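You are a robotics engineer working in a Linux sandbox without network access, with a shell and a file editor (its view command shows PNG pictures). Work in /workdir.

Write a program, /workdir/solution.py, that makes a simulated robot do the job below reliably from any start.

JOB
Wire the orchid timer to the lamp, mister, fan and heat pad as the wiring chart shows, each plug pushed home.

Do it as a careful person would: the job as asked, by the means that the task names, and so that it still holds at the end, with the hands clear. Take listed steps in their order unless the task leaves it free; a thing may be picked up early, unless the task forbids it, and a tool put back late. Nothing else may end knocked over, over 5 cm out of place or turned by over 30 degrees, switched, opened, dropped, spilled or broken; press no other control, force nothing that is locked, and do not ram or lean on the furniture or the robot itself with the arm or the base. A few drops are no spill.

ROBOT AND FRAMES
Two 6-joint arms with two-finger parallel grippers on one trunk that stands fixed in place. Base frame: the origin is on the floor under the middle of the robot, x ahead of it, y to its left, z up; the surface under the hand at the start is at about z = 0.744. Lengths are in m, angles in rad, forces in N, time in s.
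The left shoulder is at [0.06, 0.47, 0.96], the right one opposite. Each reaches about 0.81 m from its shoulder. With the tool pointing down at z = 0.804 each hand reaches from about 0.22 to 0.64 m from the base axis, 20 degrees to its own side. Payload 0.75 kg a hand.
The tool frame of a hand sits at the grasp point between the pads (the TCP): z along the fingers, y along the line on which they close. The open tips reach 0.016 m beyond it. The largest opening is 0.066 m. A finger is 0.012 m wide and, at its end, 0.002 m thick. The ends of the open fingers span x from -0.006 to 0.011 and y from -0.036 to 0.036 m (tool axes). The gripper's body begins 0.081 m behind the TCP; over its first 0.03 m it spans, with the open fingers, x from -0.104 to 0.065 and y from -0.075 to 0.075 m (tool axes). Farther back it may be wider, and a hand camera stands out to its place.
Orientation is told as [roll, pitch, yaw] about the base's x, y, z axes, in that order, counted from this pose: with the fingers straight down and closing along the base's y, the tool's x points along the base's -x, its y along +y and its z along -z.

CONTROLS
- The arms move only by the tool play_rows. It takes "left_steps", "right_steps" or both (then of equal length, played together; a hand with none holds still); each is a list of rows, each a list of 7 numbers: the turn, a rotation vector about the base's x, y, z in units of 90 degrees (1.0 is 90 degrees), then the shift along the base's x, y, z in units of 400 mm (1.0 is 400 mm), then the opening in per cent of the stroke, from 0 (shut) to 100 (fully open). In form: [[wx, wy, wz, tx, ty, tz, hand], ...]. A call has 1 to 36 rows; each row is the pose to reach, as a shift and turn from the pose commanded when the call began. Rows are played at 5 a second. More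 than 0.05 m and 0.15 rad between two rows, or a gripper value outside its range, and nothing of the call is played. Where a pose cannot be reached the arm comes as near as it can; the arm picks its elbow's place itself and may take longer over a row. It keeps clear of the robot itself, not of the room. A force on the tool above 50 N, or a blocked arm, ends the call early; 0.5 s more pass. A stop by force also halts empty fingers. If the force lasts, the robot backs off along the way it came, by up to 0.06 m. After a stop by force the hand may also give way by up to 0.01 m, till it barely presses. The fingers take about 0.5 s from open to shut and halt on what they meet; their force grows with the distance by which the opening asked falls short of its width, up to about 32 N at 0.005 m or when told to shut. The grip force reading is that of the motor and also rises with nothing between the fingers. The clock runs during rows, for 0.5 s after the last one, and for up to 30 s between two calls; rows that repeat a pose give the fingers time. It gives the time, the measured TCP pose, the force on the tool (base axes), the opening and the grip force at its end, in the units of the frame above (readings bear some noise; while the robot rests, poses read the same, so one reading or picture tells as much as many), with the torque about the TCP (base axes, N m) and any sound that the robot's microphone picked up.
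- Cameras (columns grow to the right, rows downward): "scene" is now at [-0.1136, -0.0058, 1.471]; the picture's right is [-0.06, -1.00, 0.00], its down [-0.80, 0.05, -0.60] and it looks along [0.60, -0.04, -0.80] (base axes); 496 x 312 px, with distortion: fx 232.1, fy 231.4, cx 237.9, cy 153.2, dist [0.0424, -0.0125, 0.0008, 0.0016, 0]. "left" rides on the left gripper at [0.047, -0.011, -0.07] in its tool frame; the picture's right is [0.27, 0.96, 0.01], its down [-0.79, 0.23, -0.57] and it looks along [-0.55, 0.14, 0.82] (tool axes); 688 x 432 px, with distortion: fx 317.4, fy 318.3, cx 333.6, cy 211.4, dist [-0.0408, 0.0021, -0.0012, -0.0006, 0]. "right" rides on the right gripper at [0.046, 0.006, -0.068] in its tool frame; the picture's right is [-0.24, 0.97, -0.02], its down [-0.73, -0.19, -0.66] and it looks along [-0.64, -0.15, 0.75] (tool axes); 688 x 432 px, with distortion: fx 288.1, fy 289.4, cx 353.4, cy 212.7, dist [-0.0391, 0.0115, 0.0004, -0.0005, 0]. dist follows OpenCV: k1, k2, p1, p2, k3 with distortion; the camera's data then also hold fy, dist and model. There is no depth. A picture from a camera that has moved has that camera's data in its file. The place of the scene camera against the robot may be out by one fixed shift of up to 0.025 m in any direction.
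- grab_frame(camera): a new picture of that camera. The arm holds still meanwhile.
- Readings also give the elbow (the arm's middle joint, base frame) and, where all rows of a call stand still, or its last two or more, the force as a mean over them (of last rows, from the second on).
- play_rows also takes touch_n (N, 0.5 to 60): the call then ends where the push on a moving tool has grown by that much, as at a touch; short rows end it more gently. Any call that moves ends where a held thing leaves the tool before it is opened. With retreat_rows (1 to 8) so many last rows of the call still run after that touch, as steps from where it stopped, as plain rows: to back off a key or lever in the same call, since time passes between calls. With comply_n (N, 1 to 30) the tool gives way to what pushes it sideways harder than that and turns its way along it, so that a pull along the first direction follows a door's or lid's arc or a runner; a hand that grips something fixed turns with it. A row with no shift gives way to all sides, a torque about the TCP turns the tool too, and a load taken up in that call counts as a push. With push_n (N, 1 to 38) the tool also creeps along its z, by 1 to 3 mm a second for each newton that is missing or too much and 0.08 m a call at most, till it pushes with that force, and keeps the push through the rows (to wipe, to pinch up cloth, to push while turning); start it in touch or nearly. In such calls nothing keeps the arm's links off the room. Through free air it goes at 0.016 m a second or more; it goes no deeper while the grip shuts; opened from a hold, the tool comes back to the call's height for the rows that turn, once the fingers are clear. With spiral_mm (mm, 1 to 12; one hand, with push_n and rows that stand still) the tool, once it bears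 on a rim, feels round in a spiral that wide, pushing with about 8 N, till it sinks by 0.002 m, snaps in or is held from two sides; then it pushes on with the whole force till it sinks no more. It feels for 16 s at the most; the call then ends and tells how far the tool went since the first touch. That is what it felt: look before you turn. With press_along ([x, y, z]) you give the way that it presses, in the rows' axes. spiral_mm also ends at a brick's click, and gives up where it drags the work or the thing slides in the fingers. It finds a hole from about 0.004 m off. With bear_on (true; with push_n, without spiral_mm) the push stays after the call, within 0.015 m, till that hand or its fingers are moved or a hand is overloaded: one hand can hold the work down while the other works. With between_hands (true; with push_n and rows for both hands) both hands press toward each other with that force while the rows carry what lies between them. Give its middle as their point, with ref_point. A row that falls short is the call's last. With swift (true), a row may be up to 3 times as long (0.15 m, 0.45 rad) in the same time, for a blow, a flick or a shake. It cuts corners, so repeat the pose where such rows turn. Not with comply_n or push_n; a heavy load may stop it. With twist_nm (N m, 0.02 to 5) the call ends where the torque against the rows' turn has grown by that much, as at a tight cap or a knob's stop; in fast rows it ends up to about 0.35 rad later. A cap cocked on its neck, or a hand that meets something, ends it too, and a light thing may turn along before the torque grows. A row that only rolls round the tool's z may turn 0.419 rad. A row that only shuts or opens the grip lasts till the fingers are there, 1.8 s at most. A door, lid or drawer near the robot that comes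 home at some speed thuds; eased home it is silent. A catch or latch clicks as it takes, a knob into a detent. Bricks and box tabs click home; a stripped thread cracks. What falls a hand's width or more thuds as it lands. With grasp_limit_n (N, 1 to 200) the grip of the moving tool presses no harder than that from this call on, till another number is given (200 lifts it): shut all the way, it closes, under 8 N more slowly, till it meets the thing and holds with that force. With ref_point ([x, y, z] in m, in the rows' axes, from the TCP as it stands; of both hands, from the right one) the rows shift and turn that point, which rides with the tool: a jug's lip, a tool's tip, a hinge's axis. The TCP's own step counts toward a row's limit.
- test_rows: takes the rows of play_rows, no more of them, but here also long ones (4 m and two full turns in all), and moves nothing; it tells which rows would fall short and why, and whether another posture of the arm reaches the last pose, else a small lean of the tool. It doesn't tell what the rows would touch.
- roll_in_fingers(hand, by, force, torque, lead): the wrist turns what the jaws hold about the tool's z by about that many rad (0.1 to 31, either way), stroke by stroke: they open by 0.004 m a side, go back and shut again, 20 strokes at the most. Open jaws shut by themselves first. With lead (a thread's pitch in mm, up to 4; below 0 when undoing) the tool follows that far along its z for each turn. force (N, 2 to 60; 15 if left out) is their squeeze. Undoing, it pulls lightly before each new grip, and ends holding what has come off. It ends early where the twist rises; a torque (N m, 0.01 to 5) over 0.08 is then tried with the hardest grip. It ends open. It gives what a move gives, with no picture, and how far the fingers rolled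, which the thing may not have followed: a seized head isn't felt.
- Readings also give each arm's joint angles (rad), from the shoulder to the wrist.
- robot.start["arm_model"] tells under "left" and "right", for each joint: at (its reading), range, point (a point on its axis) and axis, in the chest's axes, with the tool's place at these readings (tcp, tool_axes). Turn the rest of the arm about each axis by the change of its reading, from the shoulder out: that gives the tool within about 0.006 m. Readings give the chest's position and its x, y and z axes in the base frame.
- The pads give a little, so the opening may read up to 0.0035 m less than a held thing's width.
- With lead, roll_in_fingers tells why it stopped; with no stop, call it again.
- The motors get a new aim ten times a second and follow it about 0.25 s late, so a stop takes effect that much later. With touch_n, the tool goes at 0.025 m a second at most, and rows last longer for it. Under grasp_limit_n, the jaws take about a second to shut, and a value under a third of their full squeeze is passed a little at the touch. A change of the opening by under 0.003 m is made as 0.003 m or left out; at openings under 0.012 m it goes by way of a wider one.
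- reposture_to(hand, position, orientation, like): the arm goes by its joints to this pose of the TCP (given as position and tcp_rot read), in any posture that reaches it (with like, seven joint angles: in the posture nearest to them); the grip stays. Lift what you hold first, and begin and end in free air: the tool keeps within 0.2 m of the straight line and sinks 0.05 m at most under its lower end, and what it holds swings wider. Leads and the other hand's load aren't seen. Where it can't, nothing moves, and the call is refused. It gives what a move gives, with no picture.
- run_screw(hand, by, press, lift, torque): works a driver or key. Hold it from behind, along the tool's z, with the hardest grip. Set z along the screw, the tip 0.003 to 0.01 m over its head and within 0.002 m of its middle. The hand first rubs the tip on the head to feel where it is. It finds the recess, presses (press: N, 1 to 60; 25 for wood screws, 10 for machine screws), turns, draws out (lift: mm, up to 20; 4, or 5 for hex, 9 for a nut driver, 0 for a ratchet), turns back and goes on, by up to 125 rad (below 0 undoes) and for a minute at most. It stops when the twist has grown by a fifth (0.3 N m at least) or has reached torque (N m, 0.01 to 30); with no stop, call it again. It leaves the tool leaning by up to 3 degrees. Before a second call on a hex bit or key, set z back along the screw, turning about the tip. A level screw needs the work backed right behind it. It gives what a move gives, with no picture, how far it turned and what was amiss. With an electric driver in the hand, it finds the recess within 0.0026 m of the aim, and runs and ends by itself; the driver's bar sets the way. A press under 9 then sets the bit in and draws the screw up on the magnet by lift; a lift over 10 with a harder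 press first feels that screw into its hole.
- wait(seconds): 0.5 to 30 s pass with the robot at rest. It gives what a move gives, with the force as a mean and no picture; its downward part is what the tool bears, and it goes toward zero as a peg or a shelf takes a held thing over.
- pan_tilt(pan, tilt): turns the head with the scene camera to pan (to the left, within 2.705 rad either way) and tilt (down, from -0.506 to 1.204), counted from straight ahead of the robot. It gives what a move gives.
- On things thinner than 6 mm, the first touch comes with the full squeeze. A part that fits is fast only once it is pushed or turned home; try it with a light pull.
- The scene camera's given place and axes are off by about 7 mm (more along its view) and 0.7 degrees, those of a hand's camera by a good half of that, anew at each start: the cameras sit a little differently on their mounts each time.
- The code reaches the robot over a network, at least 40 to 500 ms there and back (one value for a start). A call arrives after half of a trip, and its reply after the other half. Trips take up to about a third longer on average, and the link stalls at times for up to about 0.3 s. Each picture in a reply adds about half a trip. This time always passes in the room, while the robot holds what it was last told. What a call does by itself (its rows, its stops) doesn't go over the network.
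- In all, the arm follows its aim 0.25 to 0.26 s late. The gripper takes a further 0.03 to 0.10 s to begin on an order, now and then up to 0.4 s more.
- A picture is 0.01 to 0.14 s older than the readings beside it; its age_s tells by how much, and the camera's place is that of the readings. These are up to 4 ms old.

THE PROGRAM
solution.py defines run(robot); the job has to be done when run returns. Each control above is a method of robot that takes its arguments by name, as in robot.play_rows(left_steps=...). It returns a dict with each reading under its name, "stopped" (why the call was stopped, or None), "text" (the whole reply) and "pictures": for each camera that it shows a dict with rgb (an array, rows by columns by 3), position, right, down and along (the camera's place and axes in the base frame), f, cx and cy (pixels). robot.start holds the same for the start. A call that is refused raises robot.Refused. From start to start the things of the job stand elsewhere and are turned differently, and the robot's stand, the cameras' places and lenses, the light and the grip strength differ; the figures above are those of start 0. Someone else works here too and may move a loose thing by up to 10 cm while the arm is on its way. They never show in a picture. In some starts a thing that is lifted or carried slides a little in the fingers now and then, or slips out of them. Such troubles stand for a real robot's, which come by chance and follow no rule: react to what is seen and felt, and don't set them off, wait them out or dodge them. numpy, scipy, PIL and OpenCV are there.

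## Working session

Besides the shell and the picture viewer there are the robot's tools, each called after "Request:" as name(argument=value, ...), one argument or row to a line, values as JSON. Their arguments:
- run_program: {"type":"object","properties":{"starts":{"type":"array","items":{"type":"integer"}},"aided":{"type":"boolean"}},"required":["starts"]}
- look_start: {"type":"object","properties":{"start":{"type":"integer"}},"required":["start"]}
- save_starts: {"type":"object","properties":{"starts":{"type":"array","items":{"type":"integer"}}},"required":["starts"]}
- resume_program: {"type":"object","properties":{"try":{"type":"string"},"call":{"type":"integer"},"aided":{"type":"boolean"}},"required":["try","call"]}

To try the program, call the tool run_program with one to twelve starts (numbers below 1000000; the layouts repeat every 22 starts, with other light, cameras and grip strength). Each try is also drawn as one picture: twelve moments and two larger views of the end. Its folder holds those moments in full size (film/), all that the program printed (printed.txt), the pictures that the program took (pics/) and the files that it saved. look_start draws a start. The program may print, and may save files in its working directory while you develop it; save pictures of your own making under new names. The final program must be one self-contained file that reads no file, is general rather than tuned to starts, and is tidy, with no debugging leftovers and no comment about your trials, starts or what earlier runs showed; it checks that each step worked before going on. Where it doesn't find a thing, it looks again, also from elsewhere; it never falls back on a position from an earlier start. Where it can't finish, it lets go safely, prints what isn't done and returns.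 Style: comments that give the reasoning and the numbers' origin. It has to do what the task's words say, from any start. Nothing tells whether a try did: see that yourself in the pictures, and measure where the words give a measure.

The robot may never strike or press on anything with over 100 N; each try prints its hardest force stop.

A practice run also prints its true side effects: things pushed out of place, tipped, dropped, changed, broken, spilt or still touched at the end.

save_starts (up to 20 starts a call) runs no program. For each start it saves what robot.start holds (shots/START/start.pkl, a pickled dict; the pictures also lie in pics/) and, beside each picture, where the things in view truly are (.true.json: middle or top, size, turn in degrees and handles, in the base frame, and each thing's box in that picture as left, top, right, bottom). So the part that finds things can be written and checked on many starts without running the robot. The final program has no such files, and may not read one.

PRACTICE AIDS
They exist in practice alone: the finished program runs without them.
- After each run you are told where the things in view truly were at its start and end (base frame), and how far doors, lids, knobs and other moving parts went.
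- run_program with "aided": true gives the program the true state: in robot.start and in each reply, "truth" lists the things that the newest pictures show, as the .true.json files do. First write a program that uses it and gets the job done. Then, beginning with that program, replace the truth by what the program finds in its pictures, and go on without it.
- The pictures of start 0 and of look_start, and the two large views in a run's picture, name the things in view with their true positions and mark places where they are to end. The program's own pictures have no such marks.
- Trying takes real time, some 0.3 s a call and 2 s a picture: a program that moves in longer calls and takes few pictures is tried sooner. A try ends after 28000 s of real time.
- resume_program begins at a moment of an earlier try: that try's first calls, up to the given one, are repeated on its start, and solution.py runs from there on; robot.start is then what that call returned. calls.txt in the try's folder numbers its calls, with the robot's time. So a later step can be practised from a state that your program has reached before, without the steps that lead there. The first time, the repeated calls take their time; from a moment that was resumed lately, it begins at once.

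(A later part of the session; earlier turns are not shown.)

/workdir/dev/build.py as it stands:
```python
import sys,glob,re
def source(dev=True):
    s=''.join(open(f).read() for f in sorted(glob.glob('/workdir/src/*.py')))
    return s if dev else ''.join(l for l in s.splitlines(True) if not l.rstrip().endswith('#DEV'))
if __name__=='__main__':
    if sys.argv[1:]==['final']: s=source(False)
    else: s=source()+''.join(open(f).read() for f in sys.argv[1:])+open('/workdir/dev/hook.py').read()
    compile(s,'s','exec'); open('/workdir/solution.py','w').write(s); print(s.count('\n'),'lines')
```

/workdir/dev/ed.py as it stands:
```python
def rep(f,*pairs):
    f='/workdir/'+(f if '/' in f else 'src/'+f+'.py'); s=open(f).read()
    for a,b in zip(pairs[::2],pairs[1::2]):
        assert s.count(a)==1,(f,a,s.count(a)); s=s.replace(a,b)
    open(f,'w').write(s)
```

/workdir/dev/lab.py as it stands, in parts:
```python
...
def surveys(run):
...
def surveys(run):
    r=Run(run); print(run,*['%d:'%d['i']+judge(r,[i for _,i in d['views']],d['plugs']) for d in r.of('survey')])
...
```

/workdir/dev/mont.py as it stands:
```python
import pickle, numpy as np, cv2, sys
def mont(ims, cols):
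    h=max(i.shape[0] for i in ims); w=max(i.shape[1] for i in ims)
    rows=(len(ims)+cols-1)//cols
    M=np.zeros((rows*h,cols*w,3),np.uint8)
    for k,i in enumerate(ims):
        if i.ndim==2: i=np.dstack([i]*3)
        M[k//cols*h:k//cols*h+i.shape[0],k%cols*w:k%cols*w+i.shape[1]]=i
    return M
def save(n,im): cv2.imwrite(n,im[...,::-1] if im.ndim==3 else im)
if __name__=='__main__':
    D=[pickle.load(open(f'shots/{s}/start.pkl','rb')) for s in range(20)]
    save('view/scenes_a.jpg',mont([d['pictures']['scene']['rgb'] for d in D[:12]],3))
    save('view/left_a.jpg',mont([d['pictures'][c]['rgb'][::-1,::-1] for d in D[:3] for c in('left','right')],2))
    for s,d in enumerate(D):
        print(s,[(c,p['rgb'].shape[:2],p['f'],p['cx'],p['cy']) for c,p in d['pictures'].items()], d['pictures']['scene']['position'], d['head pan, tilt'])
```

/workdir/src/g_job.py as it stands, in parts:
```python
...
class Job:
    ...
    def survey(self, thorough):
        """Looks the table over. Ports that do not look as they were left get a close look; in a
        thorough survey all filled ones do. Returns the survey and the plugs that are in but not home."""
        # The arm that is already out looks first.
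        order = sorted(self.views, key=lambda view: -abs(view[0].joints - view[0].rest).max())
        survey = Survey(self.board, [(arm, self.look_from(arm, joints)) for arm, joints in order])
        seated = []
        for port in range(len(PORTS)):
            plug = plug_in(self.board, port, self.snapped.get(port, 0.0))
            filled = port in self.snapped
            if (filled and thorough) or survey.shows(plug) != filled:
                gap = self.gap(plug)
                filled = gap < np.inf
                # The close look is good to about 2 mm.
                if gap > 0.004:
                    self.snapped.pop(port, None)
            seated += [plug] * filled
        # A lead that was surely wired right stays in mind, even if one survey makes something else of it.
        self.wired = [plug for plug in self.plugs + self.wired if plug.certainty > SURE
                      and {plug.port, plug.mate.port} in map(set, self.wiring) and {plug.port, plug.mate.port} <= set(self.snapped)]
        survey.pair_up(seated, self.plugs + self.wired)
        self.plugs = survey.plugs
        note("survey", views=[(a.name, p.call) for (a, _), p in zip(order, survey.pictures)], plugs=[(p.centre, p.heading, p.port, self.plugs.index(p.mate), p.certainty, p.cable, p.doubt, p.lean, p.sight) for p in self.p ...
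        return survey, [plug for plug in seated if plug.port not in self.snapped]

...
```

```bash
cd /workdir && cat src/d_leads.py; cat dev/ed.py; cat dev/q10.py; cat dev/hook.py
```

```text
# ---------------------------------------------------------------- the leads

# A plug's frame: the origin in the middle of its square body, x toward the pin, z up.
# The sizes are nominal; the plugs grow and shrink with the timer.
BODY = np.array([0.013, 0.0066, 0.0066])  # half sizes
PIN_TIP, TAIL = 0.0226, -0.0226  # the ends of the pin and of the cable's sleeve
CABLE_LENGTH = 0.392  # from sleeve to sleeve, the same for all four leads
TABLE_EDGE = -0.325  # the near edge, in the board's x
SURE = 15  # a pairing with more certainty than this is not in doubt; a lead that lies apart has about 60
PLATFORM_EDGE = 0.14  # the front of the robot's own black platform, in the base's x


class Plug:
    """A plug that lies on the table or, if it has a port, sits in it."""

    def __init__(self, centre, heading, port=None, lean=0.0, pitch=0.0):
        self.centre, self.heading, self.port, self.lean, self.pitch = np.array(centre), heading, port, lean, pitch
        self.sight = UP  # the line along which it was seen; it may lie higher up on that
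        self.doubt = 0.0  # how little it looks like a plug; infinite if only its cable tells of it
        self.mate = None  # the plug at the other end of its lead
        self.certainty = 0.0  # by how much the leads would fit worse without that pairing
        self.cable = np.zeros((0, 3))  # points along the lead, from this end on

    @property
    def axes(self):
        return turn(Z, self.heading) @ turn(Y, self.pitch) @ turn(X, -self.lean)

    def to_base(self, local):
        return self.centre + np.asarray(local) @ self.axes.T

    def to_plug(self, points):
        return (points - self.centre) @ self.axes

    def rules_out(self, centres):
        """Whether a plug with its middle there would have to pass through this one."""
        return length(self.to_plug(centres)[..., :2] / [0.027, 0.0115]) < 1

    def clashes(self, other):
        """Whether the two are one and the same, or two readings of one dark shape."""
        return self.port == other.port and self.rules_out(other.centre) and other.rules_out(self.centre)


def plug_in(board, port, lean=0.0):
    """A plug that is home in this port."""
    return Plug(board.to_base(board.ports[port] - [BODY[X] * board.scale, 0, 0]), board.heading, port, lean)


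def join(a, b, cable, certainty):
    """Notes two plugs as the ends of one lead, and returns them."""
    a.mate, b.mate, a.cable, b.cable = b, a, cable, cable[::-1]
    a.certainty = b.certainty = certainty
    return [a, b]


def plug_cues(picture, dark, centres, axes, scale):
    """What speaks for a plug at each of these poses: the contrast across the body's whole outline, across
    its front, its rear and the sleeve's sides, and how dark and how uneven it is within the body."""
    def darkness(local):
        return np.clip(sample(dark, picture.project(centres[:, None] + local @ axes.transpose(0, 2, 1))), 0.15, 0.9)

    half, eye = BODY * scale, unapply(axes, picture.position - centres)[:, None]
    rim = np.vstack([np.roll(grid(spots, [-1, 1], [-1, 1]), axis, 1)
                     for axis, spots in enumerate([[-0.8, -0.27, 0.27, 0.8], [-0.7, 0.7], [-0.7, 0.7]])])
    outward = np.trunc(rim)
    # An edge is on the outline if just one of its faces is turned to the camera. Seen end on, it counts for little.
    weight = ((eye * outward > half).sum(-1) == 1) * length(eye * outward)
    contrast = darkness(rim * half - 0.0014 * outward) - darkness(rim * half + 0.0014 * outward)
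    body = [np.average(contrast, 1, weight * part + 1e-9) for part in (1, outward[:, X] > 0, outward[:, X] < 0)]
    sleeve = grid(np.linspace(TAIL + 0.005, TAIL - 0.007, 4), [0], [0]) * scale
    aside = 0.006 * np.cross(eye, [1, 0, 0]) / length(eye[..., 1:])[..., None]
    around = np.hstack([darkness(sleeve + aside), darkness(sleeve - aside), darkness(-sleeve[2:])])
    inside = darkness(grid([-0.6, 0, 0.6], [-0.4, 0.4], [0]) * half)
    return np.array(body + [darkness(sleeve).mean(1) - around.mean(1), inside.mean(1), inside.std(1)])


def plug_scores(picture, dark, centres, axes, scale):
    """How well a plug at each of these poses fits the picture."""
    outline, _, _, sleeve, inside, _ = plug_cues(picture, dark, centres, axes, scale)
    return 0.75 * outline + 0.25 * sleeve - np.maximum(0.7 - inside, 0)


def find_plugs(picture, dark, centres, scale):
    """What may be plugs in the picture, with their middles near the given points."""
    centres = centres[sample(dark, picture.project(centres)) > 0.5]
    headings = np.tile(np.arange(0, 360, 12) * DEG, len(centres))
    centres = np.repeat(centres, 30, 0)
    scores = plug_scores(picture, dark, centres, turn(Z, headings), scale)
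    nudges = grid(*[np.linspace(-0.0018, 0.0018, 7)] * 2, [0], np.arange(-10, 11, 2) * DEG)
    found = []
    while len(scores) and scores.max() > 0.17:
        tried = np.r_[centres[scores.argmax()], headings[scores.argmax()]] + nudges
        fine = plug_scores(picture, dark, tried[:, :3], turn(Z, tried[:, 3]), scale)
        plug = Plug(tried[fine.argmax(), :3], wrap(tried[fine.argmax(), 3]))
        plug.sight = (picture.position - plug.centre) / (picture.position - plug.centre)[Z]
        # Beside another cable it can be unclear which end is which; then both readings are kept.
        scores[plug.rules_out(centres) & ((np.cos(headings - plug.heading) > -0.7) | (scores < scores.max() - 0.08))] = 0
        colour = cv2.getRectSubPix(picture.rgb, (5, 5), tuple(picture.project(plug.centre))).mean((0, 1))
        # The log odds of a plug against a knot of cables or a shadow, by logistic regression on labelled pictures.
        odds = (plug_cues(picture, dark, plug.centre[None], plug.axes[None], scale)[:, 0] @ [12.2, 3.5, 8.9, 1.7, 9.5, -14.6]
                - 10 * np.ptp(colour) / (colour.max() + 10) - 13)
        plug.doubt = 4 * np.logaddexp(0, 1.5 - odds)
        if plug.doubt < 25:
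            found.append(plug)
    return found


def view_quality(arm, joints, points):
    """How well views show points of the table: 1 from straight above, falling
    to 0 at 50 degrees aslant, and 0 behind the fingers."""
    sight = arm.camera_pose(joints)[0] - points
    steepness = np.maximum(1 - length(sight[..., :2]) / sight[..., Z] / np.tan(50 * DEG), 0)
    return steepness * arm.unmasked(arm.would_see(joints, points), 6)


def survey_views(arms, board):
    """Few views from above that together show the table before the board, as (arm, joints). They differ from call to call."""
    cells = board.to_base(grid(np.arange(-0.36, -0.015, 0.02), np.arange(-0.48, 0.49, 0.02), [-PORT_HEIGHT]))
    views, qualities = [], []
    for arm in arms:
        options = grid(np.array([-60, -30, 0, 30, 60]) * DEG, np.array([-30, -15, 0]) * DEG,
                       np.array([0, 15, 30]) * DEG * arm.side, [0.24, 0.32, 0.40],
                       np.arange(-0.05, 0.5, 0.1) * arm.side, [board.origin[Z] + 0.31])
        axes = hand_axes(*options[:, :3].T)
        position = np.random.normal(options[:, 3:], [0.01, 0.02, 0]) - axes @ arm.mount_position
        joints = arm.joints_for(position, axes)
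        joints = joints[comfortable(joints) & board.well_clear(position, axes)]
        views += [(arm, posture) for posture in joints]
        qualities.append(np.minimum(view_quality(arm, joints[:, None], cells) / 0.3, 1))
    qualities = np.vstack(qualities)
    chosen, covered = [], np.zeros(len(cells))
    while True:
        gains = np.maximum(qualities - covered, 0).sum(1)
        if gains.max() < 3:
            return [views[i] for i in sorted(chosen)]
        chosen.append(gains.argmax())
        covered = np.maximum(covered, qualities[chosen[-1]])


def first_few(keys, count):
    """The indices, in order, of the first few rows of each kind; rows are of a kind if they round alike."""
    kinds = np.round(keys).astype(np.int64) @ 4096 ** np.arange(keys.shape[1])
    order = np.argsort(kinds, kind="stable")
    rank = np.arange(len(kinds)) - np.searchsorted(kinds[order], kinds[order])
    return np.sort(order[rank < count])


class Survey:
    """The plugs and the run of the leads, from pictures taken from above."""

    CELL, LEVEL, STEP = 0.0015, 0.003, 0.005
    CORNER = np.array([-0.40, -0.54, -PORT_HEIGHT - 0.003])  # of the mapped space, in the board's frame
    SHAPE = (15, 290, 720)  # levels, and cells along the board's x and y

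    def __init__(self, board, views):
        self.board, self.plugs = board, []
        self.cells = board.to_base(self.CORNER + self.CELL * grid(range(self.SHAPE[1]), range(self.SHAPE[2]), [0]))
        self.cells = self.cells.reshape(self.SHAPE[1:] + (3,))
        self.pictures = [picture for _, picture in views]
        self.darks = [arm.darkness(picture, 0.35) for arm, picture in views]
        self.qualities = np.array([view_quality(arm, picture.joints, self.cells) for arm, picture in views], np.float32)
        self.dark = self.fill_space()
        self.clutter = self.other_things()

    def fill_space(self):
        """Darkness in the space over the table. A cable that hangs in the air shows
        at different places in different views; they agree at its true height."""
        total, weight = np.zeros(self.SHAPE, np.float32), np.zeros(self.SHAPE, np.float32)
        for picture, dark, quality in zip(self.pictures, self.darks, self.qualities):
            flat = np.dstack([np.clip(sample(dark, picture.project(self.cells)), 0, 1) * quality ** 2, quality ** 2])
            x, y, z = self.board.to_board(picture.position) - self.CORNER
            for level in range(self.SHAPE[0]):
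                # Seen from the camera, a higher level is the lowest one shrunk about the point under it.
                shrink = level * self.LEVEL / z
                change = np.array([[1 - shrink, 0, shrink * y / self.CELL], [0, 1 - shrink, shrink * x / self.CELL]])
                lifted = cv2.warpAffine(flat, change, self.SHAPE[:0:-1])
                total[level] += lifted[..., 0]
                weight[level] += lifted[..., 1]
        # Over the table's edge and under the robot's platform a cable may or may not be.
        unknown = (self.board.to_board(self.cells)[..., X] < TABLE_EDGE) | (self.cells[..., X] < PLATFORM_EDGE + 0.01) | (weight[2] < 1e-6)
        dark = total / np.maximum(weight, 1e-6)
        dark[:, unknown] = np.outer(np.arange(self.SHAPE[0]) == 2, np.clip(dark[2, unknown], 0.6, 0.75))
        return dark

    def shows(self, plug):
        """Whether it is dark where this plug should be."""
        points = self.board.to_board(plug.to_base(grid([0.004, -0.004, -0.011], [0], [0])))
        x, y, z = np.round((points - self.CORNER) / [self.CELL, self.CELL, self.LEVEL]).astype(int).T
        return self.dark[z, x, y].min() > 0.55

    def loose_plugs(self, seated):
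        """What may be plugs on the table, the likeliest first. Each is judged in the best view of it."""
        found = []
        best_view = ndimage.minimum_filter(self.qualities, (1, 25, 25)) + 0.01 * self.qualities
        best_view = np.where(best_view.max(0) > 0, best_view.argmax(0), -1)
        depth = self.board.to_board(self.cells)[..., X]
        table = (depth > TABLE_EDGE) & (depth < 0) & (self.cells[..., X] > PLATFORM_EDGE + 0.04)
        middles = self.cells + (0.003 + BODY[Z]) * UP
        known = np.reshape([plug.to_base(grid(np.linspace(TAIL, BODY[X], 8), [0], [0])) for plug in seated], (-1, 3))
        for index, (picture, dark) in enumerate(zip(self.pictures, self.darks)):
            thick = ndimage.distance_transform_edt(sample(dark, picture.project(middles)) > 0.5) * self.CELL > 0.0044
            places = middles[thick & (best_view == index) & table]
            found += [plug for plug in find_plugs(picture, dark, places, self.board.scale)
                      if np.all(length(picture.project(plug.centre) - picture.project(known)) > 8)]
        plugs = []
        for plug in sorted(found, key=lambda plug: plug.doubt):
            if not any(other.rules_out(plug.centre) and np.cos(other.heading - plug.heading) > -0.5 for other in plugs):
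                plugs.append(plug)
        return plugs

    def other_things(self):
        """Points of whatever is much redder or greener than the table."""
        cells, best = self.cells[::3, ::3] + 0.015 * UP, self.qualities[:, ::3, ::3]
        depth = self.board.to_board(cells)[..., X]
        odd = np.zeros(cells.shape[:2], bool)
        for index, picture in enumerate(self.pictures):
            red, green, _ = np.log(blur(picture.rgb, 1.5) + 25).transpose(2, 0, 1)
            hue = sample(red - green, picture.project(cells))
            table = (best[index] > 0) & (depth > TABLE_EDGE) & (depth < -0.02)
            odd |= table & (best.argmax(0) == index) & (abs(hue - np.median(hue[table])) > 0.45)
        return cells[odd]

    def discount(self, lines):
        """Dims dark lines that are accounted for, so that a cable is traced across them, but not along them."""
        for picture, dark in zip(self.pictures, self.darks):
            pixels = [picture.project(line).round().astype(np.int32) for line in lines]
            np.minimum(dark, cv2.polylines(np.ones(dark.shape), pixels, False, 0.5, 7), out=dark)
        self.dark = self.fill_space()

    def trace(self, plug, ends):
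        """Follows the cable from a plug along all smooth dark ways at once.
        Returns {end: (cost, points)} for the best way to each of the ends that is reached,
        and under None the best way of a cable's length, wherever it ends."""
        turns, climbs = grid(np.arange(-4, 5) * 0.075, [-1, 0, 1]).T
        cell = np.array([self.CELL, self.CELL, self.LEVEL])
        others = [other for other in ends if other is not plug]
        tails = self.board.to_board(np.array([end.to_base([TAIL * self.board.scale, 0, 0]) for end in [plug] + others]))
        arrivals = np.array([other.heading for other in others]) - self.board.heading
        points, heading, cost = tails[:1], np.array([plug.heading - self.board.heading + np.pi]), np.zeros(1)
        history, ways = [(points, [0])], {}

        def way_to(state):
            way = []
            for earlier, parents in reversed(history):
                way.append(earlier[state])
                state = parents[state]
            return self.board.to_base(way[::-1])

        for step in range(1, int(1.06 * CABLE_LENGTH / self.STEP)):
            parent = np.repeat(np.arange(len(cost)), len(turns))
            heading = (heading[:, None] + turns).ravel()
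            points = points[parent] + np.c_[self.STEP * np.cos(heading), self.STEP * np.sin(heading),
                                            self.LEVEL * np.tile(climbs, len(cost))]
            index = (points - self.CORNER) / cell
            dark = ndimage.map_coordinates(self.dark, index.T[[Z, X, Y]], order=1)
            cost = (cost[:, None] + 12 * turns ** 2 + 0.15 * abs(climbs)).ravel() + 6 * np.maximum(0.9 - dark, 0) ** 2
            # Keep the cheapest of like states, and a few states at each place, so that side branches live on.
            keep = np.argsort(cost)[:np.count_nonzero(cost < cost.min() + 14)]
            keep = keep[first_few(np.c_[index[keep], heading[keep] / 0.1], 1)]
            keep = keep[first_few(np.c_[points[keep, :2] / 0.008, heading[keep] / 0.6], 10)][:1500]
            points, heading, cost = points[keep], heading[keep], cost[keep]
            history.append((points, parent[keep]))
            if step == round(CABLE_LENGTH / self.STEP):
                ways[None] = cost[0], way_to(0)
            if step * self.STEP < 0.9 * CABLE_LENGTH:
                continue
            rest = unapply(turn(Z, heading)[:, None], tails[1:] - points[:, None])
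            total = (cost[:, None] + (rest[..., Y] / 0.003) ** 2 + 4 * wrap(arrivals - heading[:, None]) ** 2
                     + 0.15 * abs(rest[..., Z]) / self.LEVEL + ((step * self.STEP + rest[..., X] - CABLE_LENGTH) / 0.005) ** 2)
            total[length(rest[..., :2]) > 0.006] = np.inf
            for other, state, least in zip(others, total.argmin(0), total.min(0)):
                if least < ways.get(other, [np.inf])[0]:
                    ways[other] = least, way_to(state)
        return ways

    def match(self, ends, known):
        """Pairs these ends so that their cables fit best. A pair whose cable cannot be followed
        counts only if it is known from before, or if it is left over to make the fourth lead."""
        ways = {plug: self.trace(plug, ends) for plug in ends}
        leads = []
        for a, b in itertools.combinations(ends, 2):
            forth, back = ways[a].get(b, (np.inf, None)), ways[b].get(a, (np.inf, None))
            cost, cable = forth if forth[0] <= back[0] else (back[0], back[1][::-1])
            before = known.get((a, b), 0)
            # A lead is believed if it costs under 70; a plain one costs about 10.
            guessed = cost > 58 and not before
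            if cost > 70:
                cable = np.vstack([ways[a][None][1][:20], ways[b][None][1][20::-1]])
            gain = 70 - min(cost, 58 - 0.6 * before) - a.doubt - b.doubt + before / 2
            if gain > 6 * guessed and length(cable[0] - cable[-1]) < CABLE_LENGTH and not a.clashes(b):
                leads.append((guessed, gain, a, b, cable))
        leads.sort(key=lambda lead: lead[0])
        missing, choices = (len(PORTS) - len(self.plugs)) // 2, [(0, [], set())]
        for index, (guessed, gain, a, b, _) in enumerate(leads):
            rivals = {plug for plug in ends for end in (a, b) if end.clashes(plug)}
            choices += [(total + gain, chosen + [index], used | rivals) for total, chosen, used in choices
                        if guessed * (missing - 1) <= len(chosen) < missing and not used & {a, b}]
        most, best, _ = max(choices, key=lambda choice: choice[0])
        for index in best:
            *_, a, b, cable = leads[index]
            margin, before = most - max(total for total, chosen, _ in choices if index not in chosen), known.get((a, b), 0)
            self.plugs += join(a, b, cable, max(margin - before, min(margin, before)))
            a.cost = b.cost = 70 - leads[index][1] + before / 2  #DEV

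    def pair_up(self, seated, earlier):
        """Finds the loose plugs, settles which plugs share a lead, and drops what turns out to be
        no plug. Pairs among the earlier plugs that still lie where they did keep their certainty."""
        ends = (seated + self.loose_plugs(seated))[:14]
        self.found = list(ends)  #DEV
        same = {plug: old for plug in ends for old in earlier if plug.port == old.port
                and length(plug.centre - old.centre) < 0.01 and abs(wrap(plug.heading - old.heading)) < 25 * DEG}
        known = {(a, b): min(same[a].certainty, 30) for a, b in itertools.combinations(same, 2) if same[a].mate is same[b]}
        # The board's front edge is a dark line, too.
        self.discount([self.board.to_base(grid([-0.011], np.linspace(-0.38, 0.38, 40), [z])) for z in (-0.035, -0.028, -0.021, -0.014)])
        # Wired leads are taken off the map first; that leaves fewer crossings at which to go astray.
        for a, b in known:
            cost, cable = self.trace(a, [b]).get(b, (np.inf, None)) if b in seated and known[a, b] > SURE else (np.inf, None)
            if cost < 40:
                self.plugs += join(a, b, cable, 30)
                a.cost = b.cost = cost  #DEV
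        self.discount([plug.cable for plug in self.plugs])
        self.match([plug for plug in ends if not plug.mate], known)
        # Where a lead's other end is hidden, the cable's length tells about where it is.
        for plug in ends:
            if (plug in seated or (plug.doubt < 7 and len(self.plugs) < len(PORTS))) and not any(map(plug.clashes, self.plugs)):
                self.discount([other.cable for other in self.plugs])
                cable = self.trace(plug, [])[None][1]
                along = (cable[-1] - cable[-4]) * [1, 1, 0]
                hidden = Plug(cable[-1] - TAIL * along / length(along), np.arctan2(along[Y], along[X]))
                hidden.doubt = np.inf
                self.plugs += join(plug, hidden, cable, 0.0)
def rep(f,*pairs):
    f='/workdir/'+(f if '/' in f else 'src/'+f+'.py'); s=open(f).read()
    for a,b in zip(pairs[::2],pairs[1::2]):
        assert s.count(a)==1,(f,a,s.count(a)); s=s.replace(a,b)
    open(f,'w').write(s)
exec(open('dev/lab.py').read())
# as-run surveys with the step that followed
ims=[]; R={}
for arg in sys.argv[1:]:
    run,ii=arg.split(':'); r=Run(run)
    for i in map(int,ii.split(',')):
        d=[d for d in r.of('survey') if d['i']==i][0]; S=Survey.__new__(Survey); S.board=b=r.b; S.V=[(r.A[n],r.pic(c)) for n,c in d['views']]
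        k=.0012; im=ortho(S,k,(.02,-.27),(.42,-.42)); px=lambda P:((np.array([.42,.02])-b.to_board(P)[...,1::-1])/k).round().astype(np.int32)
        col=iter([(255,0,0),(0,200,0),(0,100,255),(255,0,255)]+[(0,255,255)]*9)
        for j,p in enumerate(d['plugs']):
            if p[3]<j: continue
            c=next(col); cv2.polylines(im,[px(p[5])],False,c)
            for e in(p,d['plugs'][p[3]]): cv2.polylines(im,[px(Plug(*e[:2]).to_base([[-.013,.008,0],[.013,.008,0],[.023,0,0],[.013,-.008,0],[-.013,-.008,0]]))],True,c)
        st=[s for s in r.of('step') if i<=s['i']<i+8]
        for s in st: cv2.arrowedLine(im,tuple(map(int,px(s['grasp']))),tuple(map(int,px(b.to_base(b.ports[s['port']]) if s['direct'] else s['spot'][0]))),(255,255,255))
        cv2.putText(im,'%s %d'%(run,i),(3,230),0,.5,(0,0,255)); ims.append(im)
save('view/a.png',mont(ims,2))


_run=run
def run(robot):
    import pickle,traceback
    np.set_printoptions(suppress=True,linewidth=200,precision=4)
    def slim(r): return dict(r,pictures={c:{k:v for k,v in p.items() if k!='rgb'} for c,p in r['pictures'].items()})
    log=[('start',{},slim(robot.start))]
    class Rec:
        start=robot.start; Refused=robot.Refused
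        def __getattr__(s,n):
            def f(**k):
                try: r=getattr(robot,n)(**k)
                except robot.Refused as e: log.append((n,k,str(e))); raise
                log.append((n,k,slim(r))); LOG[:]=[len(log)-1]; return r
            return f
    try: _run(Rec())
    except Exception: traceback.print_exc(); print(traceback.format_exc())
    finally: pickle.dump(log,open('log.pkl','wb')); pickle.dump((NOTES,MOVES),open('notes.pkl','wb'))
LOG=[0]
```

```bash
cd /workdir && cat dev/lab.py; ls runs | tail -15; ls runs/020_start1
```

```text
import sys,os,glob,pickle,json,time; sys.path.insert(0,'/workdir/dev')
for _f in sorted(glob.glob('/workdir/src/*.py')): exec(compile(open(_f).read(),_f,'exec'))
from mont import mont,save
np.set_printoptions(suppress=True,linewidth=200,precision=4)
LOG=[0]
def loadlog(run,pics=True):
    L=pickle.load(open(run+'/log.pkl','rb')); F={c:sorted(glob.glob(f'{run}/pics/*_{c}.png'),key=lambda f:int(os.path.basename(f).split('_')[0])) for c in('left','right','scene')}
    for n,k,r in L:
        if isinstance(r,str): continue
        for c,p in r['pictures'].items():
            p['file']=F[c].pop(0)
            if pics: p['rgb0']=p.get('rgb'); p['rgb']=cv2.imread(p['file'])[...,::-1]
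    return L
class End(BaseException): pass
class Replay:
    class Refused(Exception): pass
    def __init__(s,run,upto=None): s.L=loadlog(run); s.start=s.L[0][2]; s.i=0; s.upto=upto or len(s.L)
    def __getattr__(s,n):
        def f(**k):
            s.i+=1; LOG[:]=[s.i]
            if s.i>=s.upto or s.L[s.i][0]!=n: raise End(s.i)
            r=s.L[s.i][2]
            if isinstance(r,str): raise s.Refused(r)
            return r
        return f
def t5(run):
    R=Replay(run); o=pickle.load(open(run+'/out.pkl','rb')); arms=[Arm(R,n) for n in('left','right')]; A={a.name:a for a in arms}
    def look(n,i): R.i=i-1; return A[n].look()
    o['scene']=Picture([r for n,k,r in R.L if k.get('camera')=='scene'][0]['pictures']['scene'])
    cal=Calibration(find_board(o['scene']),arms)
    for a in arms: P=o['cal'][a.name]=[look(a.name,i) for i in o['cal'][a.name]]; a.find_fingers(P); cal.fit(a,P)
    for k in('survey','chart'): o[k]=[(A[n],look(n,i)) for n,i in o[k]]
    T={}
    for n,k,r in R.L:
        for t in r.get('truth',[]):
            if t['name']=='barrel plug' and all(length(np.array(c)-t['centre'])>.006 for c in T): T[tuple(t['centre'])]=t
    o['plugs']=list(T.values()); o['pairs']={(t[1]['centre'][1],t[2]['centre'][1]) for n,k,r in R.L for L in [r.get('truth',[])] for t in zip(L,L[1:],L[2:]) if [x['name'] for x in t]==['black lead','barrel plug','barrel plug']}
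    return R,arms,cal,o
def draw(S,k=1.):
    im=np.dstack([(255-S.dark.max(0)*120).astype(np.uint8)]*3); b=S.board; px=lambda P:((b.to_board(P)-S.CORNER)[:,1::-1]/S.CELL).round().astype(np.int32); done=set(); col=iter([(255,0,0),(0,160,0),(0,0,255),(200,0,200)]+[(0,0,0)]*9)
    for u in px(S.clutter): cv2.circle(im,tuple(map(int,u)),1,(255,150,0))
    for p in S.plugs:
        if p in done: continue
        c=next(col); done|={p,p.mate}
        if p.mate: cv2.polylines(im,[px(p.cable)],False,c)
        for e in filter(None,(p,p.mate)): cv2.polylines(im,[px(e.to_base([[-.013,.007,0],[.013,.007,0],[.023,0,0],[.013,-.007,0],[-.013,-.007,0]]))],True,c)
    return cv2.resize(np.ascontiguousarray(im[::-1,::-1][:255]),None,fx=k,fy=k,interpolation=cv2.INTER_AREA)
def notes(run): return pickle.load(open(run+'/notes.pkl','rb'))[0]
def extra(r): return [l for l in r['text'].split('\n') if not l.startswith(('left','right','chest','time','head','stops so'))]
def pushlog(run,a,b):
    L=pickle.load(open(run+'/log.pkl','rb'))
    for i,k,d in notes(run):
        if a<=i<=b and k in('push','ease'): print(i,k,d.get('force'),(d['tip']*1e3).round(1),d['felt'].round(),(d['lag']*1e3).round() if 'lag' in d else '',extra(L[i][2]))
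class Run:
    """a finished dev run: arms, board, pictures by call"""
    def __init__(s,run):
        if '/' not in run: run=glob.glob('runs/*'+run.replace('s','_start'))[0]
        s.run=run; s.R=Replay.__new__(Replay); s.L=s.R.L=loadlog(run,False); s.R.upto=len(s.L); s.R.start=s.L[0][2]; s.load(0)
        s.N,s.M=pickle.load(open(run+'/notes.pkl','rb')); s.A={n:Arm(s.R,n) for n in('left','right')}; s.arms=list(s.A.values())
        for c in s.of('cal')[-1:]:
            s.b=Board(*c['board']); s.wiring=c['wiring']
            for a,v in zip(s.arms,c['arms']): a.errors,a.camera_shift,a.glare,a.black=v; a.errors=np.r_[a.errors,np.zeros(6)][:18]; a.free_view=a.finger_distance(FULL_OPENING)
    def of(s,*kind): return [dict(d,i=i,kind=k) for i,k,d in s.N if k in kind]
    def load(s,i):
        for p in s.L[i][2]['pictures'].values(): p['rgb']=cv2.imread(p['file'])[...,::-1]
    def pic(s,i):
        s.load(i); a=s.A[s.L[i][1]['camera']]; s.R.i=i-1
        a.take([r for n,k,r in s.L[:i] if not isinstance(r,str) and a.name+'_width' in r][-1]); p=a.look(); p.arm=a; return p
    def truth(s,i,near):
        T=[t for t in s.L[i][2].get('truth',[]) if t['name']=='barrel plug']
        return min(T,key=lambda t:length(t['centre']-near)) if T else None
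def crop(p,c,w=60,h=60,k=3,marks=(),gain=1.,text=''):
    c=np.round(c).astype(int); im=cv2.resize(cv2.getRectSubPix(p.rgb,(2*w+1,2*h+1),(float(c[0]),float(c[1]))),None,fx=k,fy=k,interpolation=cv2.INTER_CUBIC); im=(255*(im/255.)**(1/gain)).astype(np.uint8)
    for P,col in marks:
        for u in np.reshape(P,(-1,2)): cv2.circle(im,tuple(int(round(x)) for x in (u-c+[w+.5,h+.5])*k-.5),0 if k<2.5 else 1,col,-1)
    im=np.ascontiguousarray(im[::-1,::-1]); cv2.putText(im,str(text),(3,14),0,.45,(0,255,255)); return im
def pushes(run,v=1):
    r=Run(run); cur=None; out=[]
    for d in r.of('front','check','push','ease','after'):
        if d['kind']=='front': cur=dict(d,push=[],ease=[],check=[]); out.append(cur)
        elif d['kind']=='after': cur['after']=d
        elif cur: cur[d['kind']].append(d)
    for c in out:
        P=c['push']
        if not P or not v: continue
        hunt=[p for p in P if p['force']<=4]; k=c['check'][0]; l=P[-1]
        print(run,c['i'],c['arm'][0],c['port'],'%.0f/%.0f'%(c['tilt']/DEG,c['lean']/DEG),'chk',((k['centre']-k['before'][0])@k['axes']*1e3).round(1),'%.2f'%k['share'],'hunt',len(hunt),' '.join('%.1f'%(p['tip'][0]*1e3) for p in P[len(hunt)-2:]),'F',l['force'],l['felt'].round(),(l['tip'][1:]*1e3).round(1),'lag1 %.0f'%(l['lag'][0]*1e3),'ease %.1f'%(c['ease'][-1]['tip'][0]*1e3) if c['ease'] else '',*[x for p in P+c['ease'] for x in extra(r.L[p['i']][2]) if x!='heard: snap'])
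    return r,out
def true_leads(r,calls):
    T=[]
    for i in calls:
        L=r.L[i][2].get('truth',[])
        for t in zip(L,L[1:],L[2:]):
            if [x['name'] for x in t]==['black lead','barrel plug','barrel plug']: T.append(np.array([t[1]['centre'],t[2]['centre']]))
    return T
def surveys(run):
    r=Run(run); out=[]
    for d in r.of('survey'):
        T=true_leads(r,[i for _,i in d['views']]); P=d['plugs']; t=[]
        for j,p in enumerate(P):
            if p[3] is None: t.append('stray')
            elif p[3]>j:
                e=np.array([p[0],P[p[3]][0]]); dd=[length(x-y) for x in T for y in(e,e[::-1])]
                t.append('%.0f'%p[4]+('' if any(x.max()<.007 for x in dd) else 'OFF' if any(x.max()<.016 for x in dd) else 'WRONG' if any(x.min()<.007 for x in dd) else '?'))
        out.append('%d:'%d['i']+','.join(t))
    print(run,*out)
def judge(r,calls,P):
    """P: list of (centre,heading,port,mate index,certainty,...)"""
    T=[]
    for t in true_leads(r,calls):
        if all(length(t-u).max()>.004 for u in T): T.append(t)
    if not T or not P: return '-'
    T=np.array(T).reshape(-1,3); C=np.array([p[0] for p in P]); off=np.zeros(3)
    for _ in range(3): idx=length(C[:,None]+off-T).argmin(1); off=np.median(T[idx]-C,0)
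    err=length((C+off-T[idx])[:,:2]); t=[]
    for j,p in enumerate(P):
        if p[3] is None: t.append('stray')
        elif p[3]>j: t.append('%.0f'%p[4]+('WRONG' if idx[j]//2!=idx[p[3]]//2 or idx[j]==idx[p[3]] else '')+('OFF%.0f'%(1e3*err[[j,p[3]]].max()) if err[[j,p[3]]].max()>.007 else ''))
    return ','.join(t)
def surveys(run):
    r=Run(run); print(run,*['%d:'%d['i']+judge(r,[i for _,i in d['views']],d['plugs']) for d in r.of('survey')])
def resurvey(r,d,earlier=()):
    V=[(r.A[n],r.pic(i)) for n,i in d['views']]; S=Survey(r.b,V); S.pair_up([plug_in(r.b,p[2]) for p in d['plugs'] if p[2] is not None],earlier); S.V=V
    S.text=judge(r,[i for _,i in d['views']],[(p.centre,p.heading,p.port,p.mate and S.plugs.index(p.mate),p.certainty) for p in S.plugs]); return S
def ortho(S,k=.0015,x=(.02,-.36),y=(.45,-.45),z=-.03):
    b=S.board; xs,ys=np.arange(*x,-k),np.arange(*y,-k); G=b.to_base(grid(xs,ys,[z])).reshape(len(xs),len(ys),3)
    Q=np.array([view_quality(a,p.joints,G) for a,p in S.V]); I=np.array([cv2.remap(p.rgb,p.project(G).astype(np.float32),None,1) for a,p in S.V])
    im=np.take_along_axis(I,Q.argmax(0)[None,...,None],0)[0].copy(); im[Q.max(0)==0]=(0,0,255); return im
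def recal(r):
    """calibration again from the pictures of a run"""
    end=r.of('cal')[0]['i']; calls=[i for i,(n,k,x) in enumerate(r.L[:end+1]) if n=='grab_frame']
    sc=[i for i in calls if r.L[i][1]['camera']=='scene'][0]; r.load(sc); cal=Calibration(find_board(Picture(r.L[sc][2]['pictures']['scene'])),r.arms); cal.P={}
    for a in r.arms: a.errors=np.zeros(18)
    for a in r.arms:
        P=cal.P[a]=[r.pic(i) for i in calls if r.L[i][1]['camera']==a.name]
        for n in range(3,len(P)+1,3): a.find_fingers(P[:n]); cal.fit(a,P[:n])
    return cal
def truth_of(r,d):
    """true leads (n,2,3) in the run's own frame"""
    if not hasattr(r,'off'):
        d0=r.of('survey')[0]; T=np.array(true_leads(r,[i for _,i in d0['views']])).reshape(-1,3); C=np.array([p[0] for p in d0['plugs']]); r.off=np.zeros(3)
        for _ in range(3): r.off=np.median(T[length(C[:,None]+r.off-T).argmin(1)]-C,0)
    T=[]
    for t in true_leads(r,[i for _,i in d['views']]):
        if all(length(t-u).max()>.006 for u in T): T.append(t)
    return np.reshape(T,(-1,2,3))-r.off
def distinct(r):
    out=[]; last=None
    for d in r.of('survey'):
        T=truth_of(r,d).reshape(-1,3)
        if last is None or len(T)!=len(last) or length(T[:,None]-last).min(1).max()>.012: out.append(d); last=T
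    return out
RUNS=['012s0','012s10']+['016s%d'%s for s in(21,3,14,9)]+['018s%d'%s for s in(21,9,5,15,6,8)]
def pmap(f,L):
    import multiprocessing as mp
    cv2.setNumThreads(0)
    with mp.get_context('fork').Pool(2) as P: return P.map(f,L,1)
def asrun(r,i,clutter=True):
    d=[d for d in r.of('survey') if d['i']<=i][-1]; S=Survey(r.b,[(r.A[n],r.pic(c)) for n,c in d['views']]); S.plugs=[Plug(*p[:3],p[7]) for p in d['plugs']]
    for q,p in zip(S.plugs,d['plugs']): q.mate,q.certainty,q.cable,q.doubt,q.sight=S.plugs[p[3]],p[4],p[5],p[6],p[8]
    return S,Planner(S,r.arms,board_solids(r.b),r.wiring,0)
RUNS=['012s0','012s10','016s14']+['018s%d'%s for s in(21,9,5,15,6,8)]+['019s%d'%s for s in(21,5,3,1,2,4,7,11)]
019_start21
019_start3
019_start4
019_start5
019_start7
020_start1
020_start12
020_start13
020_start16
020_start17
020_start18
020_start19
020_start2
020_start20
020_start3
calls.txt
film
film.png
log.pkl
notes.pkl
pics
printed.txt
solution.py
```

```bash
cd /workdir && python3 - <<'E'
exec(open('dev/ed.py').read())
rep('g_job','''            seated += [plug] * filled
''','''            if filled:
                seated.append(plug)
''')
rep('dev/hook.py','traceback.print_exc(); print(traceback.format_exc())','print(traceback.format_exc()[-700:])')
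E
python3 dev/build.py; for s in 1 13 18 19; do echo == $s; head -c 900 runs/020_start$s/printed.txt | grep -v '^ ' | head -8; done; python3 - <<'E'
exec(open('dev/lab.py').read())
for s in (1,13,18,19): surveys('020s%d'%s)
E
```

```text
1781 lines
== 1
56 r 4; 90 r 6; 125 r 7; 159 r 5; 191 l 2; 225 l 3; 257 l 0; Looking again: no plug that is still to go in was found within reach.
Looking again: no plug that is still to go in was found within reach.
Traceback (most recent call last):
TypeError: can't multiply sequence by non-int of type 'numpy.bool'
Traceback (most recent call last):
== 13
55 l 1; 93 l 2; 125 l drag; 150 l shift; 175 l drag; 200 r 5; 235 r 6; 268 l 3; 303 r drag; 326 l 0; Looking again: a plug was not where it had been seen.
348 l 0; Looking again: the fingers did not close on the plug alone.
Traceback (most recent call last):
TypeError: can't multiply sequence by non-int of type 'numpy.bool'
Traceback (most recent call last):
== 18
55 l 3; 91 l 0; 128 l 2; 164 l 1; 198 r 4; 234 r drag; Looking again: the fingers did not close on the cable alone.
255 l drag; Looking again: the left arm was stopped: stopped in row 7 (left hand): the force on the tool passed its limit at 50 N (the readings are from after the stop); the commanded pose is now the measured one.
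Traceback (most recent call last):
TypeError: can't multiply sequence by non-int of type 'nump
== 19
56 r 3; 91 r shift; 119 l 0; 155 r shift; 180 r 5; 216 r 4; 252 r 6; 288 r 7; Traceback (most recent call last):
TypeError: can't multiply sequence by non-int of type 'numpy.bool'
Traceback (most recent call last):
020s1 53:62,63,36,36 87:49,35,49,46 122:20,20,49,45 156:30,51,36,36 189:30,30,43,43 222:30,30,47,34 254:30,30,8,8 290:30,30,8,8 301:30,30,8,8
020s13 53:63,28,62,28 90:30,33,36,36 125:30,36,47,36 147:30,35,35,0 175:30,36,35,51 198:30,41,36,46 232:30,46,36,30 266:30,30,34,48 303:30,30,27,36 324:30,8,60,8 345:30,30,13,47
020s18 53:6,50,65,6 88:48,6,50,6 125:30,6,36,6 160:30,59,6,6 196:30,30,9,9 234:30,30,46,57 255:30,30,37,45
020s19 53:65,24,24,59 88:59,37,50,44 117:63,50,47,45 153:30,49,46,42 177:30,37,47,42 213:30,46,49,43 249:30,33,30,41 285:30,30,39,43
```

```bash
cd /workdir && python3 dev/q10.py 020s1:53,122,189,222,254,290
```

```text
(no output)
```

View /workdir/view/a.png

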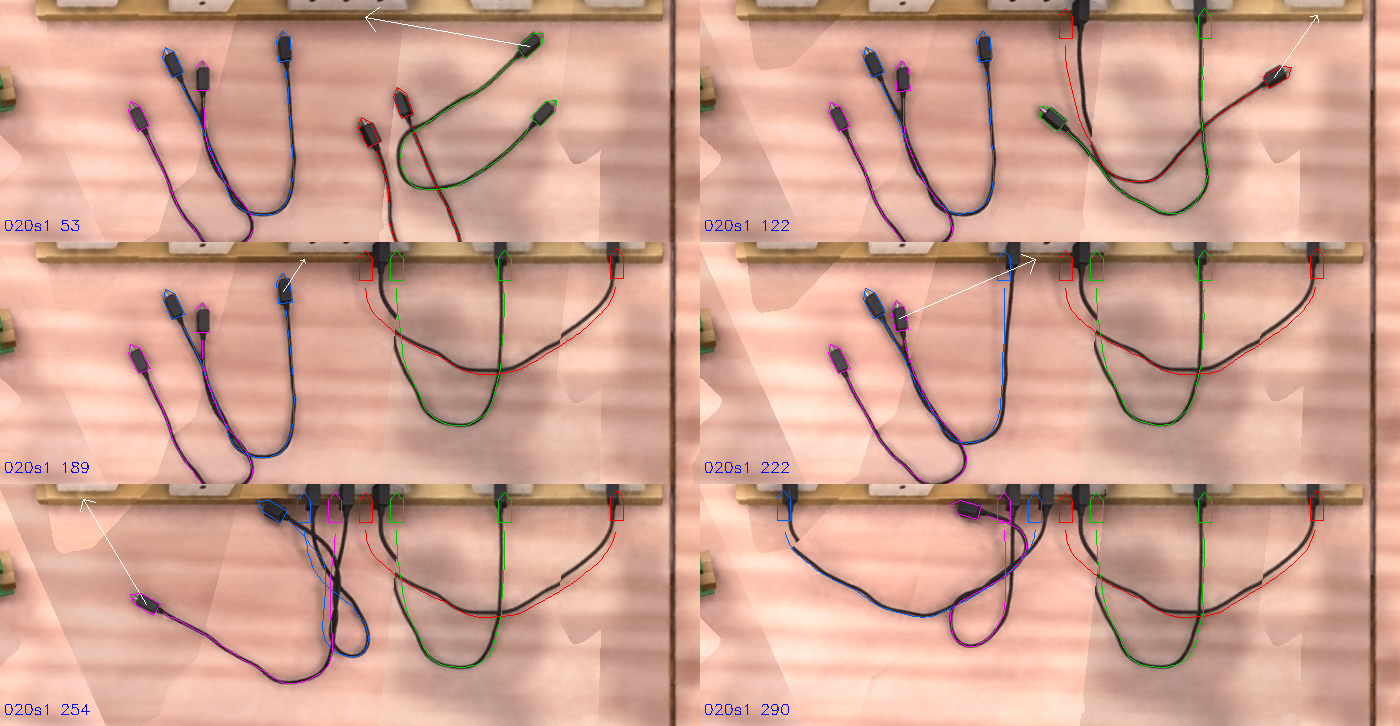

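```bash
cd /workdir && python3 dev/q10.py 020s13:53,90,125,147,175,198,266,303,324,345
```

```text
(no output)
```

View /workdir/view/a.png

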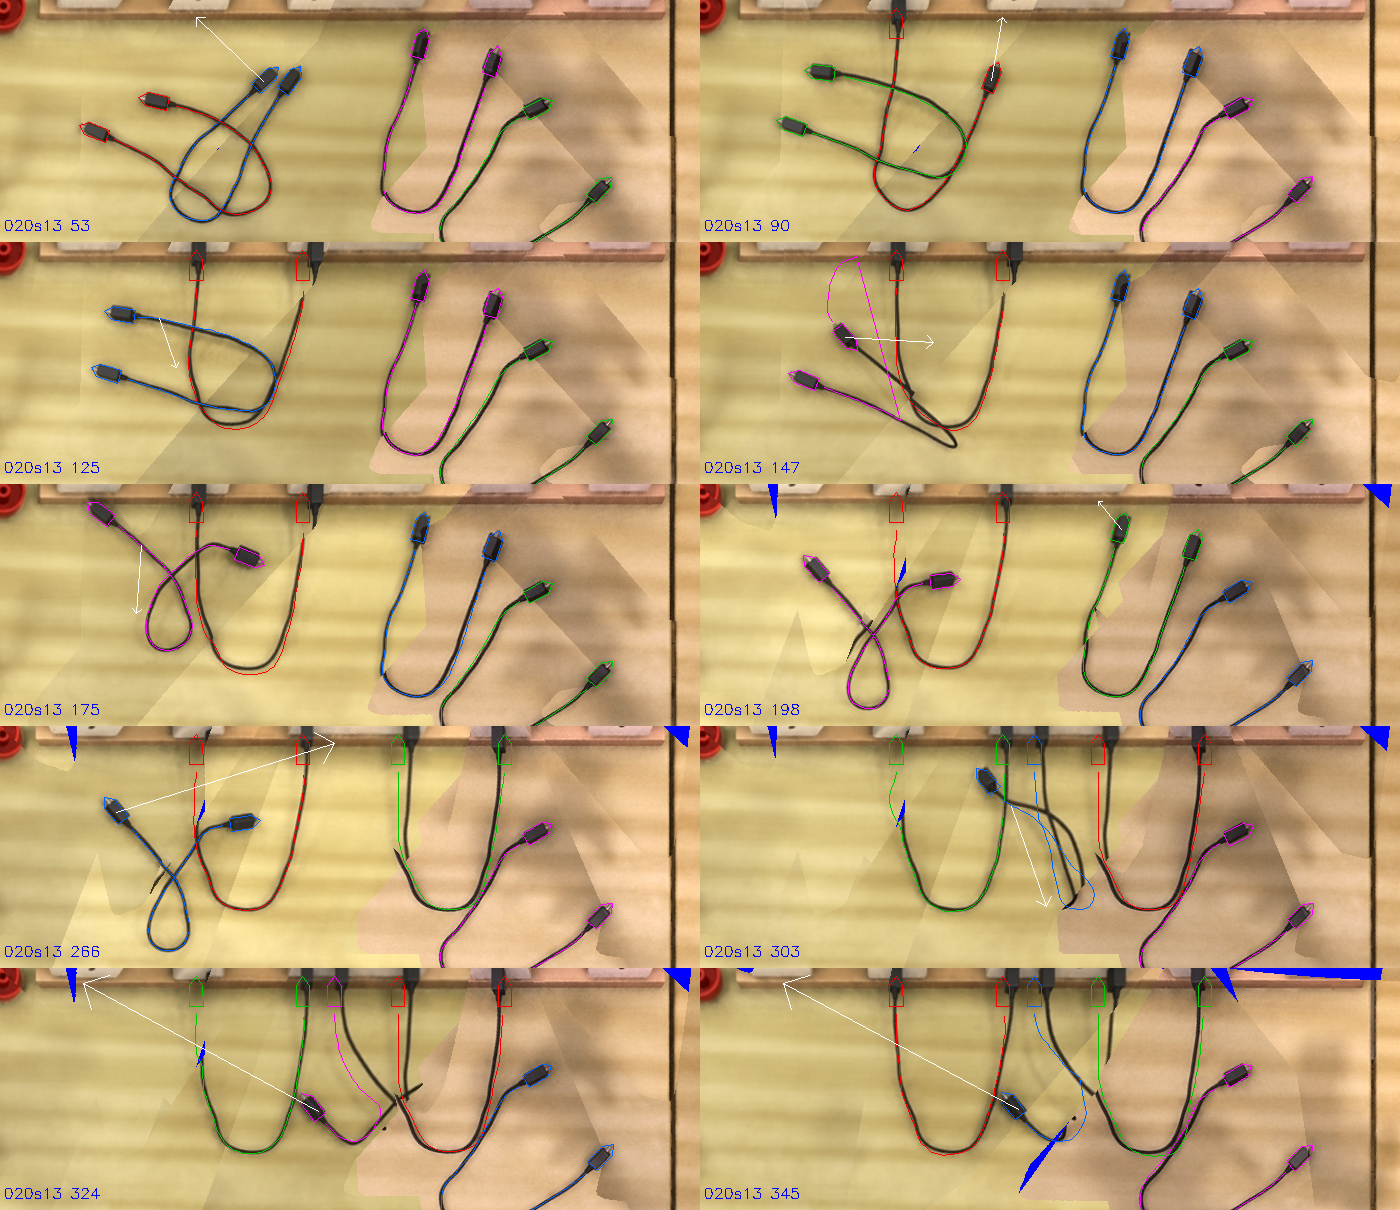

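```bash
cd /workdir && python3 dev/q10.py 020s18:53,160,196,234,255 020s19:53,88,117,153,177
```

```text
(no output)
```

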